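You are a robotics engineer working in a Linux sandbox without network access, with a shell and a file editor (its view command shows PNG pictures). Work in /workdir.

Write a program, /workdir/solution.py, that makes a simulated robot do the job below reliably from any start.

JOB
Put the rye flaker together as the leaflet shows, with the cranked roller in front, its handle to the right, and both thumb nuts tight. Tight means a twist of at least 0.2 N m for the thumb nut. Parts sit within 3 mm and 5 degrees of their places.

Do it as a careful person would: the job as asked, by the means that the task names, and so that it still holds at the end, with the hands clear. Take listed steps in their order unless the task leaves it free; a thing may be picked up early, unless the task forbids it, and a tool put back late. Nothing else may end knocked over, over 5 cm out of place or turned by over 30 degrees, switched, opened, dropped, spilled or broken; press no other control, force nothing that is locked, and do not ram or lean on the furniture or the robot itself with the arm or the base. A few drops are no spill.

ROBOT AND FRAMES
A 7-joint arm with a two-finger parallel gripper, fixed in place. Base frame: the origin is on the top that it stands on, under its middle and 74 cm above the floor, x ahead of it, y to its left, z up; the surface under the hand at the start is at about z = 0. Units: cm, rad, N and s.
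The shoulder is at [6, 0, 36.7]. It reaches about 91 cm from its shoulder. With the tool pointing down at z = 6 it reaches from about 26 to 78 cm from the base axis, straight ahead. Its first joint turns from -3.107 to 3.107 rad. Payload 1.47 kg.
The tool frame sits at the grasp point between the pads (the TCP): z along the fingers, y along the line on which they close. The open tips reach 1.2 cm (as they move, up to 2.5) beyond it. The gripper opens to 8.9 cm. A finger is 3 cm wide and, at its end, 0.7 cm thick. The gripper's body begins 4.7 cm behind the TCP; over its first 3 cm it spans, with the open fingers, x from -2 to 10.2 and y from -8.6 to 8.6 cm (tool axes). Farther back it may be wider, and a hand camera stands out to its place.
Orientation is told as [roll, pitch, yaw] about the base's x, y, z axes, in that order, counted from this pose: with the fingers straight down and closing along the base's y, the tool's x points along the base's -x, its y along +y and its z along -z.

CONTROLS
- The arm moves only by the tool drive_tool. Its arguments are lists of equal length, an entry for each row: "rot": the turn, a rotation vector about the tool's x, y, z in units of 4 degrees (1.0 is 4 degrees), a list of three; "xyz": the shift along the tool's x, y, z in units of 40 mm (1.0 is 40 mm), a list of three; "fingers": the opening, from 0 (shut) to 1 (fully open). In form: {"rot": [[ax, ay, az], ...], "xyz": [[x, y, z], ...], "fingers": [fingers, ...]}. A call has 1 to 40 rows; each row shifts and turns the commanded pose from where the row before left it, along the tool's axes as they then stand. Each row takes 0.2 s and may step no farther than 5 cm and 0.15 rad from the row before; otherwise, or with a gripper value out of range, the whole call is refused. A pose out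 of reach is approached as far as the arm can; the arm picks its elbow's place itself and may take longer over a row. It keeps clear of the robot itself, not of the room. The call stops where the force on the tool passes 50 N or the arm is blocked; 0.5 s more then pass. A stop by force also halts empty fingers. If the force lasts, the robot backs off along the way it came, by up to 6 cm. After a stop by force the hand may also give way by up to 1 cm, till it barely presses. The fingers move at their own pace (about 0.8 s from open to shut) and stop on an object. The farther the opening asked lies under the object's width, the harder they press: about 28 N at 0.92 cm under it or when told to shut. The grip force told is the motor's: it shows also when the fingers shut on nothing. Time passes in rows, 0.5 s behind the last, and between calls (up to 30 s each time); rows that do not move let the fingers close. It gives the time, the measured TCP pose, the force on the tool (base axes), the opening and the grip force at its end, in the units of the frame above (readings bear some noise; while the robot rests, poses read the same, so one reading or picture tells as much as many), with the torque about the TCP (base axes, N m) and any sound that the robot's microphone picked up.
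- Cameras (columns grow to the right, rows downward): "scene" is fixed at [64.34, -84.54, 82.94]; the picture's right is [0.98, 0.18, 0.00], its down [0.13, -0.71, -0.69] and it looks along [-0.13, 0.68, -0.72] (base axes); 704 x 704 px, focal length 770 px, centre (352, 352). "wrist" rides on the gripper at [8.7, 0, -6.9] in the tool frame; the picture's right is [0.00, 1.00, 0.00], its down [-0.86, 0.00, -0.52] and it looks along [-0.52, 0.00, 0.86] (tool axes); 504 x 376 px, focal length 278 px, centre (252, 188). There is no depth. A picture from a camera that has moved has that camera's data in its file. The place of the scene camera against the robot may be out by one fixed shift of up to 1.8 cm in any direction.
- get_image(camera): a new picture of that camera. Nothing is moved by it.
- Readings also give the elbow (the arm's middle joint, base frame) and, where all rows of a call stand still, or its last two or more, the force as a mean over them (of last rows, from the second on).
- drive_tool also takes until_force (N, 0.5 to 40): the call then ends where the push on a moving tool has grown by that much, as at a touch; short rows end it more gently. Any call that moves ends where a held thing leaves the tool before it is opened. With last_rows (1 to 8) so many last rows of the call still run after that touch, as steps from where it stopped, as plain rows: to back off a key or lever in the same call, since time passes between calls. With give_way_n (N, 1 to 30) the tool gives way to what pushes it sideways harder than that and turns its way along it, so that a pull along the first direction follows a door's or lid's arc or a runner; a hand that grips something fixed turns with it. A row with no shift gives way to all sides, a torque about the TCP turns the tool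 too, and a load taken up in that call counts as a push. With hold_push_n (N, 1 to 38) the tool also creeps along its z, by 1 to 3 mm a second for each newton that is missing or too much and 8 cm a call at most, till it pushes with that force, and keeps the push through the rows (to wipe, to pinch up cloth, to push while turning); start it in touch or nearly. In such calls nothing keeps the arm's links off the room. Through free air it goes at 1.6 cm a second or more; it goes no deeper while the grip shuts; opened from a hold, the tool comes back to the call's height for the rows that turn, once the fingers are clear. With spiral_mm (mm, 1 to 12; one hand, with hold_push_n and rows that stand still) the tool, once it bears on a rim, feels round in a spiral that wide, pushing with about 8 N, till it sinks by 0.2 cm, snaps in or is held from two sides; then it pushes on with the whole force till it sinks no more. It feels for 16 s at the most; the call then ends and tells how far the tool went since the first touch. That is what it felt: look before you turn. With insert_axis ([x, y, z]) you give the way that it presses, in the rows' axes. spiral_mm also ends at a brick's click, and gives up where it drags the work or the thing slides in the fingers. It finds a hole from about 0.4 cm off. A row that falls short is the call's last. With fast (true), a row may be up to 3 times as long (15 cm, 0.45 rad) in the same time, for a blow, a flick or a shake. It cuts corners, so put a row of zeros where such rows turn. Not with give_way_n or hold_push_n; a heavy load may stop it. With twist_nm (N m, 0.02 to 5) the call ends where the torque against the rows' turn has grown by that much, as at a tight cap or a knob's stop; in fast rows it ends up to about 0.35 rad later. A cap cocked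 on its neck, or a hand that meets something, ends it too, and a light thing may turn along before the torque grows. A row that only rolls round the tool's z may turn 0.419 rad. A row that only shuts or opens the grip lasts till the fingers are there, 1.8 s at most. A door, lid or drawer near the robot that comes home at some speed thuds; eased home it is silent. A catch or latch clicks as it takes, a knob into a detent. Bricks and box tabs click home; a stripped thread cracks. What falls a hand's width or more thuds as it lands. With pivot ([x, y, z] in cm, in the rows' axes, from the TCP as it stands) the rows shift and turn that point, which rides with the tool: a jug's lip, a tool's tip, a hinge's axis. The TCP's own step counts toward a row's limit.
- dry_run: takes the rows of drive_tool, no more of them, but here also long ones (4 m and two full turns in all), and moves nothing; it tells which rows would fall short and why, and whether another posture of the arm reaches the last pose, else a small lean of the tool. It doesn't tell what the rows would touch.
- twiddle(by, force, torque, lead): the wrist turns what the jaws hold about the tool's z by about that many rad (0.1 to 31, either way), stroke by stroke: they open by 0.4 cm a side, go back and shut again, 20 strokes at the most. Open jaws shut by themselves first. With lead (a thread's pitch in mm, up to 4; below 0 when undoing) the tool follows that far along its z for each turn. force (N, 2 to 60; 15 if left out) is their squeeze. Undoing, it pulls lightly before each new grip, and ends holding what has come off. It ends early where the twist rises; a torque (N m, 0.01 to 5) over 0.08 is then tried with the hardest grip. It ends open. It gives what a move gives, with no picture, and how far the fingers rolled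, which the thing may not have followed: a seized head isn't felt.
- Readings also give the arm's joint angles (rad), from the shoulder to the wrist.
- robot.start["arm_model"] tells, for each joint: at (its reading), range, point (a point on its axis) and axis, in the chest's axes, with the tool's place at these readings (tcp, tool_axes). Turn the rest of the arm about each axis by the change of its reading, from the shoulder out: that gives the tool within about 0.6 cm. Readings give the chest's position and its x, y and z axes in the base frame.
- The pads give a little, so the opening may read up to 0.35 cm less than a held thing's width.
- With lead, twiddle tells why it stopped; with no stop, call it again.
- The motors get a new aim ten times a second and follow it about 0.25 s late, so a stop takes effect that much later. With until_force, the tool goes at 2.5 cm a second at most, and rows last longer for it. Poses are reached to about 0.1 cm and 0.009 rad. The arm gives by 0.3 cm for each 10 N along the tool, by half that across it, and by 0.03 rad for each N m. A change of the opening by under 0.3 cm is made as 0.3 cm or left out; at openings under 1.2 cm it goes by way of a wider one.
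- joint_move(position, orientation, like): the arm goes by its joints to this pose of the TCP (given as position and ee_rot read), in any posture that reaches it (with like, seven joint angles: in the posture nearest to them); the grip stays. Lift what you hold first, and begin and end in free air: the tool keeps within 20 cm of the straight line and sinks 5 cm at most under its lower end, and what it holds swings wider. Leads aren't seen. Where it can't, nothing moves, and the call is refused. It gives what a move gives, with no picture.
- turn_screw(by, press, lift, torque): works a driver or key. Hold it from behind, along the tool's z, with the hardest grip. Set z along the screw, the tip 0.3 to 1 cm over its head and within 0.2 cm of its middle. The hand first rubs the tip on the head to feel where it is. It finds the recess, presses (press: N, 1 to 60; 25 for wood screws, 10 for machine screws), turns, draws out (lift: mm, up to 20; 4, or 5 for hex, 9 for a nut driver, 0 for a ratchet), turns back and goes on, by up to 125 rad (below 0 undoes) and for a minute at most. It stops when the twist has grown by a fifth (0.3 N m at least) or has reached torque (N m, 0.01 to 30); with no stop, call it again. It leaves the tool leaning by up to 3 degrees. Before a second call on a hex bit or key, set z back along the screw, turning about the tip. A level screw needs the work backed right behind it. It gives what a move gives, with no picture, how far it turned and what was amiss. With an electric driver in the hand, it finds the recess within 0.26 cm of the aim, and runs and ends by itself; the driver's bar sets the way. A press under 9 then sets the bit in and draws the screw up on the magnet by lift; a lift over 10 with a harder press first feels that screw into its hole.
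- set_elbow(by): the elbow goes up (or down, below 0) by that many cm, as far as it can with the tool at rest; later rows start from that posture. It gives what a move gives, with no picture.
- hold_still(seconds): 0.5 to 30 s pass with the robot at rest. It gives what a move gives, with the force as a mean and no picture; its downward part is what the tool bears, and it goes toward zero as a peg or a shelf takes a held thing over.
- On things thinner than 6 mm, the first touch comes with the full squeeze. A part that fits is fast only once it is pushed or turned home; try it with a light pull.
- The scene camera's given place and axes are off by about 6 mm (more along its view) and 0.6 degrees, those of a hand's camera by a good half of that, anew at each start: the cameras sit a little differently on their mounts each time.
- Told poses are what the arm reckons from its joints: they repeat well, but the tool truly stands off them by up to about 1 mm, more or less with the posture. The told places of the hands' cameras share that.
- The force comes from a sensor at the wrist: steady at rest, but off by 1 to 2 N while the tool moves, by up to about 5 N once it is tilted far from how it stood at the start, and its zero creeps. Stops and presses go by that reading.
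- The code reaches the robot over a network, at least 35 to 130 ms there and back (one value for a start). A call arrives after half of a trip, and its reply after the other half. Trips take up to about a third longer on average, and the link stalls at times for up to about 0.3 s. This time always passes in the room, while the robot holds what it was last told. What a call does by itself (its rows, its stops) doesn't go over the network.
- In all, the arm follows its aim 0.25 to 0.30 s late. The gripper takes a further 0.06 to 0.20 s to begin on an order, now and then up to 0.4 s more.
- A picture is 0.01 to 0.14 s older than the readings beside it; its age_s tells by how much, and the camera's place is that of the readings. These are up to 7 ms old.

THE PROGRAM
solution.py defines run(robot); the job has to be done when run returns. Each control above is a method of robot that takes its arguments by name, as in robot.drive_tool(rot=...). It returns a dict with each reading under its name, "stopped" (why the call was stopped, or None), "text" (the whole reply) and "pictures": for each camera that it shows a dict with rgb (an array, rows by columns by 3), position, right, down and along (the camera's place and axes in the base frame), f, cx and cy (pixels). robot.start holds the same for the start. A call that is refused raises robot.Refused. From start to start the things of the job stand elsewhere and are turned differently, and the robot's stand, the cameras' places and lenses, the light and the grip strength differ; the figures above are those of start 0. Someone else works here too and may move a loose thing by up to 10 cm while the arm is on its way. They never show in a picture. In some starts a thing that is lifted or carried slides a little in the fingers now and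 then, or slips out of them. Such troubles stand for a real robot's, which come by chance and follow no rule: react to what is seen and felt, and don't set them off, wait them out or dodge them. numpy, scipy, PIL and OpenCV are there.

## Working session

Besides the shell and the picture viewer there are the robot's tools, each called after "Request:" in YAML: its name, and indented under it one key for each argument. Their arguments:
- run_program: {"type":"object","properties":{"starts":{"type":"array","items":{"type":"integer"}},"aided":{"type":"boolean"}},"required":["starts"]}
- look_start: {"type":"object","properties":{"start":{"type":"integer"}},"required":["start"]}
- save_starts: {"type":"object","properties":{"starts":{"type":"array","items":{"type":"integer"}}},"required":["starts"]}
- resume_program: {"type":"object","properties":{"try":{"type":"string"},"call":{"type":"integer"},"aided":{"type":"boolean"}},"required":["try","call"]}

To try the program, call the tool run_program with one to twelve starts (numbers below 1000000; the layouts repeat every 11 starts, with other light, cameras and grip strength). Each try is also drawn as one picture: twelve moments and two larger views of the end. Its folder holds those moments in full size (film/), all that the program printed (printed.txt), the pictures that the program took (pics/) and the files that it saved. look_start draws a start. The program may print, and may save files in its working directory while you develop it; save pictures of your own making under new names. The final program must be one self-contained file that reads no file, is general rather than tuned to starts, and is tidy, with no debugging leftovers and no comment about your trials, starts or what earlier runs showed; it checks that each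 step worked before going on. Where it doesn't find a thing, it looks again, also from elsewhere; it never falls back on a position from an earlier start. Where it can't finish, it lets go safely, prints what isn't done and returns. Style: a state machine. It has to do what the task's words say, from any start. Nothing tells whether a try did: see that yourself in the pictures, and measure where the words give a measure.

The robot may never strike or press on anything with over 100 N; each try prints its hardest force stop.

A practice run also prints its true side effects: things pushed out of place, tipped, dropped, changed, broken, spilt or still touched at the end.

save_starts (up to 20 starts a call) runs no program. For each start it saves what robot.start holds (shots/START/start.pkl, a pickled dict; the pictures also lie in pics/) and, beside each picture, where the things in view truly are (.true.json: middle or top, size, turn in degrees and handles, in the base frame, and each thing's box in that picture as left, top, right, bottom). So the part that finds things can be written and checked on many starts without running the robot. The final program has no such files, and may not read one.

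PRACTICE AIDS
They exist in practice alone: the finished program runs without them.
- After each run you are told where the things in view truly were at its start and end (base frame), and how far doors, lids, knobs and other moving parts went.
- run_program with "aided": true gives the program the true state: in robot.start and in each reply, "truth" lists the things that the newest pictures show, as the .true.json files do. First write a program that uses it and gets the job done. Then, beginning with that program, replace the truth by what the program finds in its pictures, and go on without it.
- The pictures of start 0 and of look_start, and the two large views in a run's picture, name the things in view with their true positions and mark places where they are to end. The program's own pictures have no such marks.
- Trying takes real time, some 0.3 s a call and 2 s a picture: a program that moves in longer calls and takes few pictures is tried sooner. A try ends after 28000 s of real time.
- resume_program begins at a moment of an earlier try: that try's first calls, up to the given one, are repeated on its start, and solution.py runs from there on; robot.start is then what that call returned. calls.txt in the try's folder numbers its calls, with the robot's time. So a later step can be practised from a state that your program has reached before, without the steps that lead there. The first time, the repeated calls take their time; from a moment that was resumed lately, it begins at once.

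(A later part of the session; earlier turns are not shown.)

```bash
cd /workdir && cat src/j_job.py
```

```text
# ---------------------------------------------------------------- the job

MOST_TRIES = 40  # plans and troubles in one step


class Job:
    """The state machine. Each state is a method that returns the next state; a Trouble leads to `recover`."""

    def __init__(self, robot):
        self.robot, self.hand = robot, Hand(robot)
        self.arm, self.world, self.planner = self.hand.arm, self.hand.world, self.hand.planner
        self.eyes = Eyes(self.hand)
        self.step = self.thing = self.grip = self.path = None
        self.parking = False  # the thing in hand is only to be set down elsewhere
        self.fallen = set()  # the kinds of which a part may have fallen
        self.tries = collections.Counter()

    def run(self):
        state = self.rise
        while state:
            try:
                state = state()
            except Exception as trouble:  # whatever it is, the part in hand must not be left hanging
                print("trouble:", trouble)
                state = None if state == self.give_up else self.recover

    @property
    def frame(self):
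        return self.world.one("frame")

    def seat(self, height=0.0):
        """The pose of the part that far over its seat."""
        return shifted(self.frame.T @ self.path[-1], height * UP)

    # ------------------------------------------------------------ getting to know the table

    def rise(self):
        """See where the table is, and bring the hand over it."""
        self.world.add_table(View(self.robot.start["pictures"]["scene"]))
        self.hand.climb()
        return self.survey

    def survey(self):
        """Look over the table for the leaflet and the frame."""
        eyes, world = self.eyes, self.world
        self.tries[None] += 4
        eyes.scan()
        if eyes.views and not world.one("leaflet"):
            eyes.spot_leaflet()
        if not world.one("leaflet"):
            raise Trouble("the leaflet was not found")
        world.unknown = 11.0
        T, score = eyes.search("frame", world.cells(), [np.eye(4)], eyes.views)
        if score < DOUBTFUL:
            raise Trouble("the frame was not found")
        world.things.append(Thing("frame", T))
        return self.calibrate

    def calibrate(self):
        """See the frame from all sides; that tells how the camera sits on the hand."""
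        eyes, frame, leaflet, views = self.eyes, self.frame, self.world.one("leaflet"), []
        for turn in (-2.4, -0.8, 0.8, 2.4):
            views += self.hand.look_at(frame.at + 7 * UP, 22.0, turns=(turn, 0.8 * turn, 1.15 * turn), pitches=(0, 0.2))
        eyes.views += views
        if len(views) < 3 or not eyes.calibrate(frame, views):
            self.world.forget(frame)
            raise Trouble("the frame does not look as it should")
        leaflet.T = eyes.fit_leaflet([leaflet.T])[0]
        return self.find

    def find(self):
        """Look for the missing parts: where one was lost, then all over the table, then lying in any way."""
        eyes, world, lost = self.eyes, self.world, self.hand.lost
        world.unknown, self.hand.lost = 11.0, None
        if lost is not None:
            eyes.look_round(lost, 36.0, (0, -1.6, 1.6))
        eyes.spot_parts(world.cells() if lost is None else world.cells(lost, 25.0), self.fallen)
        for scan in range(3):
            if world.missing():
                eyes.scan()
                eyes.spot_parts(world.cells(), self.fallen | set(world.missing() if scan else ()))
        world.unknown, eyes.views = 8.5, []
        if world.missing():
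            print("not found:", ", ".join(world.missing()))
        return self.choose

    # ------------------------------------------------------------ taking a part

    def choose(self):
        """Take up the leaflet's next step."""
        self.step = next((step for step in STEPS if step not in self.world.seated), None)
        if self.step is None:
            return self.inspect
        return self.plan if self.world.loose(self.step.kind) else self.give_up

    def plan(self):
        """Choose a part and a grip; a part may first have to go to a better place."""
        self.tries[self.step] += 1
        if self.hand.lost is not None:
            return self.find
        if self.tries[self.step] > MOST_TRIES:
            return self.give_up
        self.thing = self.world.loose(self.step.kind)[0]
        if self.thing.kind == "catcher" and self.thing.carrier:
            return self.push
        move = self.planner.move_for(self.step)
        if move is None:
            return self.drag
        self.thing, self.grip, self.parking = move
        return self.reach

    def drag(self):
        """Draw a part that can't be gripped where it lies into the open, under the shut fingers."""
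        arm, hand = self.arm, self.hand
        thing = self.thing = max(self.world.loose(self.step.kind), key=lambda part: part.fallen)
        way = None if thing.carrier else self.planner.dragging(thing)
        if way is None:
            print(f"no way to bring the {thing.kind} to its seat")
            return self.give_up
        tool, by = way
        self.tries[self.step] += 3
        self.fallen.add(thing.kind)
        arm.grip(0.0)
        hand.travel(backed(tool, APPROACH))
        if not hand.feel(backed(tool, 1.5), 5.0, 2.5) and hand.feel(backed(tool, -0.5), 4.0, 1.0):
            hand.line(shifted(arm.aim, -0.25 * UP))
            hand.feel(shifted(arm.aim, by), 20.0, 2.5)
        hand.lose(thing, arm.tool[:3, 3])
        hand.line(backed(arm.aim, APPROACH), speed=10.0)
        return self.plan

    def reach(self):
        """Go over the part and look at it once more: it or a neighbour may have been moved."""
        thing, grip, before = self.thing, self.grip, self.thing.T
        self.arm.grip(grip.opening)
        self.hand.travel(backed(grip.tool(before), APPROACH))
        view = self.hand.look()
        if not self.eyes.measure(thing, view):
            self.hand.lose(thing if thing.carrier in (None, self.frame) else thing.carrier, thing.middle)
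            raise Trouble(f"the {thing.kind} is not where it was")
        far, angle = gap(before, thing.T)
        if self.eyes.notice_changes(view, [thing, thing.carrier]) or far > 1.5 or angle > 0.3:
            return self.plan
        return self.take if np.isfinite(self.planner.pick_cost(thing, thing.T, grip)) else self.plan

    def take(self):
        """Come down round the part, grip it and lift it clear."""
        hand, thing = self.hand, self.thing
        tool = self.grip.tool(thing.T)
        hand.line(backed(tool, 5.5))
        if hand.feel(backed(tool, 4.0), 5.0, 2.5) or not self.eyes.still_there(thing, hand.look()):
            raise Trouble(f"the {thing.kind} is no longer before the fingers")
        if hand.feel(tool, 5.0, 2.5) and gap(self.arm.tool, tool)[0] > 0.2:
            raise Trouble(f"the fingers met something on the way to the {thing.kind}")
        guided = thing.carrier is self.frame
        hand.close_on(thing, self.grip)
        if not guided:
            hand.line(shifted(tool, LIFT * UP), speed=8.0)
        elif hand.feel(shifted(tool, (self.step.entry + 0.6) * UP), 10.0, 2.5):
            return self.screw if thing.kind == "nut" else self.insert
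        return self.park if self.parking else self.carry

    def park(self):
        """Set the part down on a free place, or in its rest or holder."""
        hand, thing, grip = self.hand, self.thing, self.grip
        seating = self.planner.seating(thing, self.step) if thing.kind == self.step.kind else ()
        parking = functools.partial(self.planner.parking, thing, thing.T, grip)
        place, grip.place = parking(seating) or grip.place or parking(()), None
        if place is None:
            raise Trouble(f"no place to set the {thing.kind} down")
        T, carrier = place
        hand.travel(grip.tool(shifted(T, 5 * UP)))
        hand.unloaded = self.arm.rest()
        view = hand.look()
        with contextlib.suppress(Trouble):  # a part that hangs askew is set down all the same
            hand.follow_slide(view)
        if carrier:
            slot = inverse(carrier.T) @ T
            self.eyes.measure(carrier, view)
            T = carrier.T @ slot
        hand.bring(shifted(T, LIFT * UP), speed=8.0, settle=1)
        hand.lead(T, 0.5 if carrier else 1.2)
        hand.let_go(T @ inverse(roll_of(thing.kind, T)) if carrier else T, carrier)  # a crank swings down
        if grip.topples:
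            self.fallen.add(thing.kind)
            hand.lose(thing, thing.middle)
        return self.plan

    # ------------------------------------------------------------ seating it

    def carry(self):
        """Bring the part over its seat."""
        planner, thing = self.planner, self.thing
        self.path = planner.way_in(thing, planner.ways_in(thing, self.step), self.grip)[1]
        if self.path is None:
            return self.park
        self.hand.travel(self.grip.tool(self.frame.T @ self.path[0]))
        return self.align

    def align(self):
        """Measure the part and the frame in one picture, from high up and again just over the guides."""
        hand = self.hand
        hand.unloaded = self.arm.rest()
        for height in (1.1, 0.7):
            view = hand.look()
            slid = hand.follow_slide(view)
            if not self.eyes.measure_frame(view):
                if not self.eyes.measure(self.frame, view):
                    raise Trouble("the frame is not where it was")
                return self.back_out
            if slid and self.planner.way_in(self.thing, [(0, self.path)], self.grip)[1] is None:
                return self.back_out
            hand.bring(shifted(self.frame.T @ self.path[1], (self.step.entry + height) * UP), speed=8.0, settle=2)
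        return {"catcher": self.slide, "nut": self.screw}.get(self.step.kind, self.insert)

    def insert(self):
        self.hand.lead(self.seat(), min(1.3, self.step.entry - 0.5))
        self.hand.let_go(self.seat(), self.frame)
        return self.check

    def slide(self):
        """Lower the catcher before its rails and slide it in as far as the hand can go."""
        hand, start = self.hand, self.frame.T @ self.path[1]
        hand.lead(shifted(start, -0.1 * UP), 0.6)
        hand.line(shifted(self.arm.aim, 0.15 * UP))
        hand.lead(self.seat(), 0.3, self.frame.T[:3, 1], beyond=0.0)
        hand.let_go(self.seat(-0.1), self.frame)
        return self.push

    def push(self):
        """Push the catcher home."""
        hand, catcher = self.hand, self.thing
        way = self.planner.shove(placed(inverse(self.frame.T), catcher.at)[1], [catcher], 0.2)
        if way is None:
            raise Trouble("no room to push the catcher")
        opening, (above, start, end, away) = way
        self.arm.grip(opening)
        hand.travel(above)
        if hand.feel(start, 5.0, 2.5):
            raise Trouble("the fingers met something before the catcher")
        self.tries["push"] += 1
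        hand.feel(end, min(3.0 + 2 * self.tries["push"], 20.0), 2.0)
        hand.line(away, speed=10.0, settle=1)
        return self.check

    def screw(self):
        """Put the nut on its stud, run it down, and turn it till it has borne the tight twist twice in a row."""
        hand, arm, tight = self.hand, self.arm, []
        hand.lead(self.seat(THREAD_START), 0.55)
        for _ in range(2):
            if hand.left_to(self.seat(), -UP) > 0.15:
                arm.run_down()
        arm.grip(self.grip.loose + 0.3)
        while tight[-2:] != [True, True] and len(tight) < 12:
            tight.append(arm.stroke(self.seat(0.45 + tip_reach(self.grip.width))[:3, 3], self.grip.loose + 0.3))
        hand.gripped = 0.0
        hand.let_go(self.seat(), self.frame)
        if not all(tight[-2:]):
            raise Trouble("the nut does not come tight")
        return self.check

    def check(self):
        """See that the part sits in its seat."""
        view = self.hand.look()
        self.eyes.measure_frame(view)
        if not self.eyes.in_seat(self.thing, self.step, [view]):
            raise Trouble(f"the {self.thing.kind} does not sit in its seat")
        self.world.seated[self.step] = self.thing
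        return self.choose

    # ------------------------------------------------------------ troubles and the end

    def recover(self):
        """Get clear of whatever went wrong, and go on from what is known now."""
        arm, hand = self.arm, self.hand
        self.tries[self.step] += 2
        if self.tries[self.step] > MOST_TRIES:
            return self.give_up
        if self.step is None:
            return self.find if self.frame else self.rise
        self.planner.snags.append(arm.aim)
        if hand.load:
            return self.back_out
        if self.thing not in self.world.things and self.thing.carrier in (None, self.frame):
            self.fallen.add(self.thing.kind)
        arm.grip(max(arm.opening, arm.width, self.grip.loose))
        if arm.aim[2, 3] < STUD_TOP + 4:
            arm.feel(backed(arm.aim, APPROACH), 10.0)
        if sum(gap(arm.aim, T)[0] < 1 for T in self.planner.snags) > 2:
            hand.climb()
        return self.plan

    def back_out(self):
        """Draw the held part out of its guides; try again once, and after that grip it anew."""
        arm, frame = self.arm, self.frame
        self.tries[self.step] += 1
        rise = STUD_TOP + 1.5 - self.planner.lowest(arm.aim, arm.width, self.hand.load)
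        if np.linalg.norm((arm.aim[:3, 3] - frame.at)[:2]) > 18:
            rise = LIFT
        self.hand.feel(shifted(arm.aim, max(rise, 0.5) * UP), 20.0, 2.5)
        return self.park if self.parking or self.tries[self.step] % 6 < 3 else self.carry

    def inspect(self):
        """Look at the whole flaker from two sides, with the hand well clear."""
        eyes, world = self.eyes, self.world
        eyes.look_round(self.frame.at + 10 * UP, 30.0, (-1.2, 1.2))
        views, eyes.views = eyes.views, []
        for step, thing in list(world.seated.items()):
            shown = sum(len(visible_edges(thing.shape, thing.T, view, world.shapes([thing]))[0]) for view in views)
            if shown > 100 and not eyes.in_seat(thing, step, views):
                del world.seated[step]
                return self.choose
        print("the flaker is together")
        return None

    def give_up(self):
        """Set down what is held, go clear and tell what is left."""
        arm, hand = self.arm, self.hand
        try:
            if hand.load:
                self.park()
        except (Trouble, self.robot.Refused):
            if hand.load:
                arm.feel(shifted(arm.aim, -arm.aim[2, 3] * UP), 4.0)
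                arm.grip(self.grip.loose)
        arm.feel(shifted(arm.aim, APPROACH * UP), 10.0)
        print("not done:", ", ".join(step.kind for step in STEPS if step not in self.world.seated))
        return None


def run(robot):
    Job(robot).run()
```

```bash
cd /workdir && cat w/t77.py; echo -----; cat w/t9.py; echo ------; cat w/dbg.py; ls runs 2>/dev/null | tail; ls
```

```text
exec(open('/workdir/w/L.py').read())
J=Joints(pickle.load(open('/workdir/runs/038_start63/start.pkl','rb')))
L=upright(37.6,-59.3,np.radians(178))@pose((0,-9.65,0)); S=SHAPES['leaflet']
a=np.array([-2.1, 0.54, 0.75, 2.32, 1.12, -0.3, -1.34]); b=np.array([-1.52, 0.48, -0.06, 1.98, 0.04, 0.68, 1.34])
for s in np.linspace(0,1,11):
    q=a+s*(b-a); T=J.forward(q)[0]
    print('%.1f'%s,T[:3,3],'cam',placed(T,(10.9,0,-8.7)),np.array([apart(BODY,T,S,L,9.),apart(finger_shape(7.6),T,S,L,9.),S.nearest(placed(inverse(L),J.balls(q)),20)-5.5]))
print(placed(L,S.corners))
-----
exec(open('/workdir/w/L.py').read())
def layout(s):
    sh=load('007_start%d/'%s); tr=truths(sh); J=Joints(start(s)); W=World(J); P=Planner(W)
    for p in sh:
        if p['tag']!='scene0': W.add_table(View(p))
    W.things=[Thing(k,T) for k,T in tr]; W.square_walls(); F=W.one('frame'); W.unknown=8.5
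    for t in W.things:
        if 'roller' in t.kind: t.carrier=W.one('rest')
        if t.kind=='panel': t.carrier=W.one('holder')
    return J,W,P,F
def go(P,now,goal,width,load):
    q=P.joints.solve(now)
    if q is None: q=P.joints.solve(now,P.joints.solve(shifted(now,-3*UP)))
    if q is None: print('NOQ',end=' '); return goal
    r=P.route(now,q,goal,width,load)
    if r is None:
        J=P.joints; b=(J.bearing(goal[:3,3])+J.bearing(now[:3,3]))/2; M=tool_pose(J.shoulder+placed(spin(2,b),(44,0,0)),b+PI)
        r1=P.route(now,q,M,width,load); r2=P.route(M,J.solve(M),goal,width,load)
        print('detour' if r1 and r2 else 'NOROUTE[%s %s lifts %d %d]'%(bool(r1),bool(r2),len(P.lifts(now,q,width,load)),len(P.lifts(goal,J.solve(goal),width,load))),end=' ')
    elif len(r[0])>2 or len(r[2])>2: print('bend%d,%d'%(len(r[0]),len(r[2])),end=' ')
    return goal
def do(P,W,F,step,now):
    t0=time.time()
    for rep in range(7):
        r=P.move_for(step)
        if not r:
            t=max(W.loose(step.kind),key=lambda p:p.fallen); w=None if t.carrier else P.dragging(t)
            if not w: break
            print('(DRAG %s)'%w[1][:2],end=' '); go(P,now,backed(w[0],APPROACH),0.0,None); now=backed(shifted(w[0],w[1]),APPROACH); t.T=shifted(t.T,w[1]); continue
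        t,g,park=r; go(P,now,backed(g.tool(t.T),APPROACH),g.opening,None); now=shifted(g.tool(t.T),LIFT*UP); t.carrier=None
        if not park: break
        print('(park %s p%.0f w%.1f)'%(t.kind[:4],np.degrees(np.arccos(min(1,-now[2,2]))),g.width),end=' ')
        T,c=P.parking(t,t.T,g,P.seating(t,step) if t.kind==step.kind else ()); go(P,now,g.tool(shifted(T,5*UP)),g.width,(t,g)); t.T,t.carrier=T,c; now=shifted(g.tool(T),7*UP)
    if r and not r[2]:
        c,path=P.way_in(t,P.ways_in(t,step),g); go(P,now,g.tool(F.T@path[0]),g.width,(t,g)); now=shifted(g.tool(F.T@path[-1]),7*UP)
        print('%s p%.0f w%.1f %s%.0fs |'%(step.kind[:4],np.degrees(np.arccos(min(1,-now[2,2]))),g.width,'y%.1f,%.1f '%(path[1][1,3],path[2][1,3]) if step.kind=='catcher' else '',time.time()-t0),end=' ',flush=True)
    else: t=W.loose(step.kind)[0]; print('%s FAIL %.0fs |'%(step.kind,time.time()-t0),end=' ',flush=True)
    t.T=F.T@pose(step.seat); t.carrier=F; W.seated[step]=t
    return now
if sys.argv[0].endswith('t9.py'):
  for s in map(int,sys.argv[1:]):
    J,W,P,F=layout(s); print('\n',s,end=' '); now=tool_pose(F.at+30*UP,J.bearing(F.at)+PI)
    for step in STEPS: now=do(P,W,F,step,now)
------
import pickle, time, sys
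np.set_printoptions(precision=2, suppress=True, linewidth=200)
_LOG = open('log.txt', 'w')
def log(*a): print(*a, file=_LOG, flush=True)
_print = print
def print(*a, **k):
    _print(*a, **k)
    if 'file' not in k: _print('>>>', *a, file=_LOG, flush=True)
_shots = []
class Spy:
    def __init__(s, r): s.r = r; s.start = r.start; s.Refused = r.Refused; s.n = 0; s.job = None
    def __getattr__(s, name):
        def f(**k):
            try: o = getattr(s.r, name)(**k)
            except s.r.Refused as e:
                s.n += 1; log(s.n, name, 'REFUSED', e); raise
            s.n += 1
            if name == 'get_image':
                p = dict(o['pictures'][k['camera']]); j = s.job
                p.update(tag='%d %s' % (s.n, j.state), cam=k['camera'], truth=o.get('truth'), width=j.arm.width, n=s.n, state=j.state, mount=j.hand.mount.copy() if j.step else j.hand.mount,
                         things=[(t.kind, t.T.copy()) for t in j.world.things], held=j.hand.load and (j.thing.kind, j.grip.hold.copy()), held_index=j.hand.load and j.world.things.index(j.thing))
                _shots.append(p); log(s.n, 'picture', len(_shots) - 1)
            elif 'position' in o:
                opt = {a: b for a, b in k.items() if a not in ('rot', 'xyz', 'fingers', 'position', 'orientation', 'like', 'insert_axis')}
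                log(s.n, name[:5], len(k.get('xyz', [])), opt or '', 't', o['time'], np.array(o['position']), 'F', np.array(o['ft_force']), 'w', o['width'], o['grasp_force'],
                    'q', np.round(o['joint angles'], 1) if name in ('joint_move', 'set_elbow') else '', (o['stopped'] or '')[:90], {a: b for a, b in o.items() if a not in KEYS and 'stopped' not in a} or '')
                if name == 'twiddle' or 'spiral_mm' in k: log('   TEXT', o['text'].split('chest axes')[-1].split('\n', 1)[-1].replace('\n', ' | '), o['ft_torque'])
            return o
        return f
KEYS = ('stopped', 'text', 'time', 'position', 'ee_rot', 'ft_force', 'ft_torque', 'width', 'grasp_force', 'joint angles', 'elbow', 'chest position', 'chest axes', 'pictures', 'truth', 'mean force', "joints allow a turn about the tool's z of")
def _wrap(name):
    f = getattr(Job, name)
    def g(self):
        self.state = name; t0 = time.process_time()
        log('==', name, self.step and self.step.kind, self.thing and self.thing.kind)
        try: return f(self)
        finally:
            if time.process_time() - t0 > 3: log('   cpu', round(time.process_time() - t0, 1))
            if name == 'find': log('   ', ' | '.join('%s %s %d' % (t.kind, t.at[:2], np.degrees(yaw_of(t.T))) for t in self.world.things), 'missing', self.world.missing())
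            if name == 'plan' and self.grip: log('    grip tilt %d w %.1f cost %.2f park %s at %s' % (np.degrees(np.arccos(min(1, -self.grip.tool(self.thing.T)[2, 2]))), self.grip.width, self.grip.cost, self.parking, self.thing.at))
            if name == 'calibrate': log('    mount', self.hand.mount[:3, 3], np.degrees(turn_vector(self.hand.mount[:3, :3])))
    setattr(Job, name, g)
for _n in STATES if 'STATES' in globals() else 'rise survey calibrate plan drag reach take park carry align insert slide push screw check recover back_out find inspect give_up'.split():
    if hasattr(Job, _n): _wrap(_n)
_fit = fit
_names = {id(v): k for k, v in SHAPES.items()}
def fit(shape, T, views, others=(), slack=0.6, play=ON_TABLE, about=None, calibrate=False):
    U, sc = _fit(shape, T, views, others, slack, play, about, calibrate)
    if sys._getframe(1).f_code.co_name not in ('settle', 'spot_riders', '<genexpr>'):
        A = T if about is None else about
        log('    fit', _names.get(id(shape)), 'score %.2f' % sc, 'd', A[:3, :3].T @ (U[:3, 3] - T[:3, 3]), 'r', np.degrees(A[:3, :3].T @ turn_vector(U[:3, :3] @ T[:3, :3].T)))
    return U, sc
_among = Search.among
def among(self, cells, ways):
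    T, sc = _among(self, cells, ways); log('    among', self.kind, '%.2f' % sc, T[:3, 3], 'up %.2f' % T[2, 2]); return T, sc
Search.among = among
_measure = Eyes.measure
def measure(self, thing, view):
    T = thing.T; ok = _measure(self, thing, view); log('    measure', thing.kind, ok, thing.at - T[:3, 3], round(np.degrees(gap(T, thing.T)[1]), 1), err(thing)); return ok
Eyes.measure = measure
_in_seat = Eyes.in_seat
def in_seat(self, thing, step, views):
    ok = _in_seat(self, thing, step, views); log('    in_seat', thing.kind, ok, err(thing)); return ok
Eyes.in_seat = in_seat
KIND={'flaker frame':'frame','enamel catcher':'catcher','bronze bearing':'bearing','black keeper':'keeper','green panel':'panel','cranked roller':'cranked roller','plain roller':'plain roller','top plate':'plate','copper hopper':'hopper','thumb nut':'nut','panel holder':'holder','roller rest':'rest','leaflet':'leaflet'}
def err(thing):
    if not _shots or not _shots[-1]['truth']: return ''
    c = [t for t in _shots[-1]['truth'] if KIND.get(t['name']) == thing.kind]
    if not c: return ''
    mid = placed(thing.T, thing.shape.middle)
    t = min(c, key=lambda t: np.linalg.norm(mid - t['centre']))
    n = TURNS[thing.kind]
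    return 'ERR %s %.1f tilt %.1f/%s' % (thing.T[:3, :3].T @ (mid - t['centre']), np.degrees(wrap((yaw_of(thing.T) - np.radians(t['yaw'])) * n) / n), np.degrees(np.arccos(min(1, thing.T[2, 2]))), t['tilt'])
_mh = Hand.follow_slide
def follow_slide(self, view):
    r = _mh(self, view); log('    hold', 'SLID' if r else '', err(self.load[0])); return r
Hand.follow_slide = follow_slide
_mf = Eyes.measure_frame
def measure_frame(self, view):
    r = _mf(self, view); F = self.world.one('frame'); log('    frame', r, F.at, round(np.degrees(yaw_of(F.T)), 2), err(F)); return r
Eyes.measure_frame = measure_frame
def run(robot):
    spy = Spy(robot); job = spy.job = Job(spy); job.state = ''
    try: job.run()
    finally:
        pickle.dump(_shots, open('shots.pkl', 'wb'))
        pickle.dump({k: v for k, v in robot.start.items()}, open('start.pkl', 'wb'))
039_start71
039_start72
039_start73
039_start74
039_start75
039_start76
040_start74
041_start74
042_start74
043_start74
build.py
pics
runs
shots
solution.py
src
start0
w
```

```bash
cd /workdir && for r in 040 041 042 043; do echo == $r; ls runs/${r}_start74 | head -20; cat runs/${r}_start74/printed.txt | head -20; done; sed -n 70,90p runs/039_start74/calls.txt | cut -c1-400
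```

```text
== 040
calls.txt
film
film.png
pics
printed.txt
solution.py
[5.83, -53.4, 17.08] [0.002, -0.002, 0.209] [-1.52, 0.42, -0.05, 1.97, 0.04, 0.76, 1.33] [0.1, 0.6, -1.2] 5.6 None
== 041
calls.txt
film
film.png
pics
printed.txt
solution.py
[38.92, -20.22, 22.63] [0.0, -0.005, 1.826] [-0.56, -0.12, 0.0, 2.49, 0.01, 0.78, 0.76] [0.0, 0.6, -1.3] 5.6 None
== 042
calls.txt
film
film.png
pics
printed.txt
solution.py
[8.18, -51.96, 13.01] [-0.001, 0.529, 1.775] [-2.1, 0.54, 0.75, 2.32, 1.12, -0.3, -1.34] [-0.1, 0.6, 1.3] 7.64 None
== 043
calls.txt
film
film.png
pics
printed.txt
solution.py
[5.74, -53.45, 13.9] [-0.001, 0.0, 0.201] [-1.52, 0.48, -0.06, 1.98, 0.04, 0.68, 1.34] [0.1, 0.3, -0.1] 7.68 None
70 160.3 s drive_tool
71 168.6 s drive_tool
72 170.2 s joint_move
73 172.7 s joint_move
74 176.7 s drive_tool
75 177.9 s drive_tool
76 178.0 s get_image
77 180.2 s drive_tool
78 182.4 s drive_tool
79 183.6 s drive_tool
80 184.4 s drive_tool
81 186.4 s drive_tool
82 192.4 s drive_tool
83 193.5 s drive_tool
84 197.3 s joint_move
85 198.5 s drive_tool
86 198.6 s get_image
87 200.0 s drive_tool
88 201.3 s drive_tool
89 201.4 s get_image
90 203.9 s drive_tool
```

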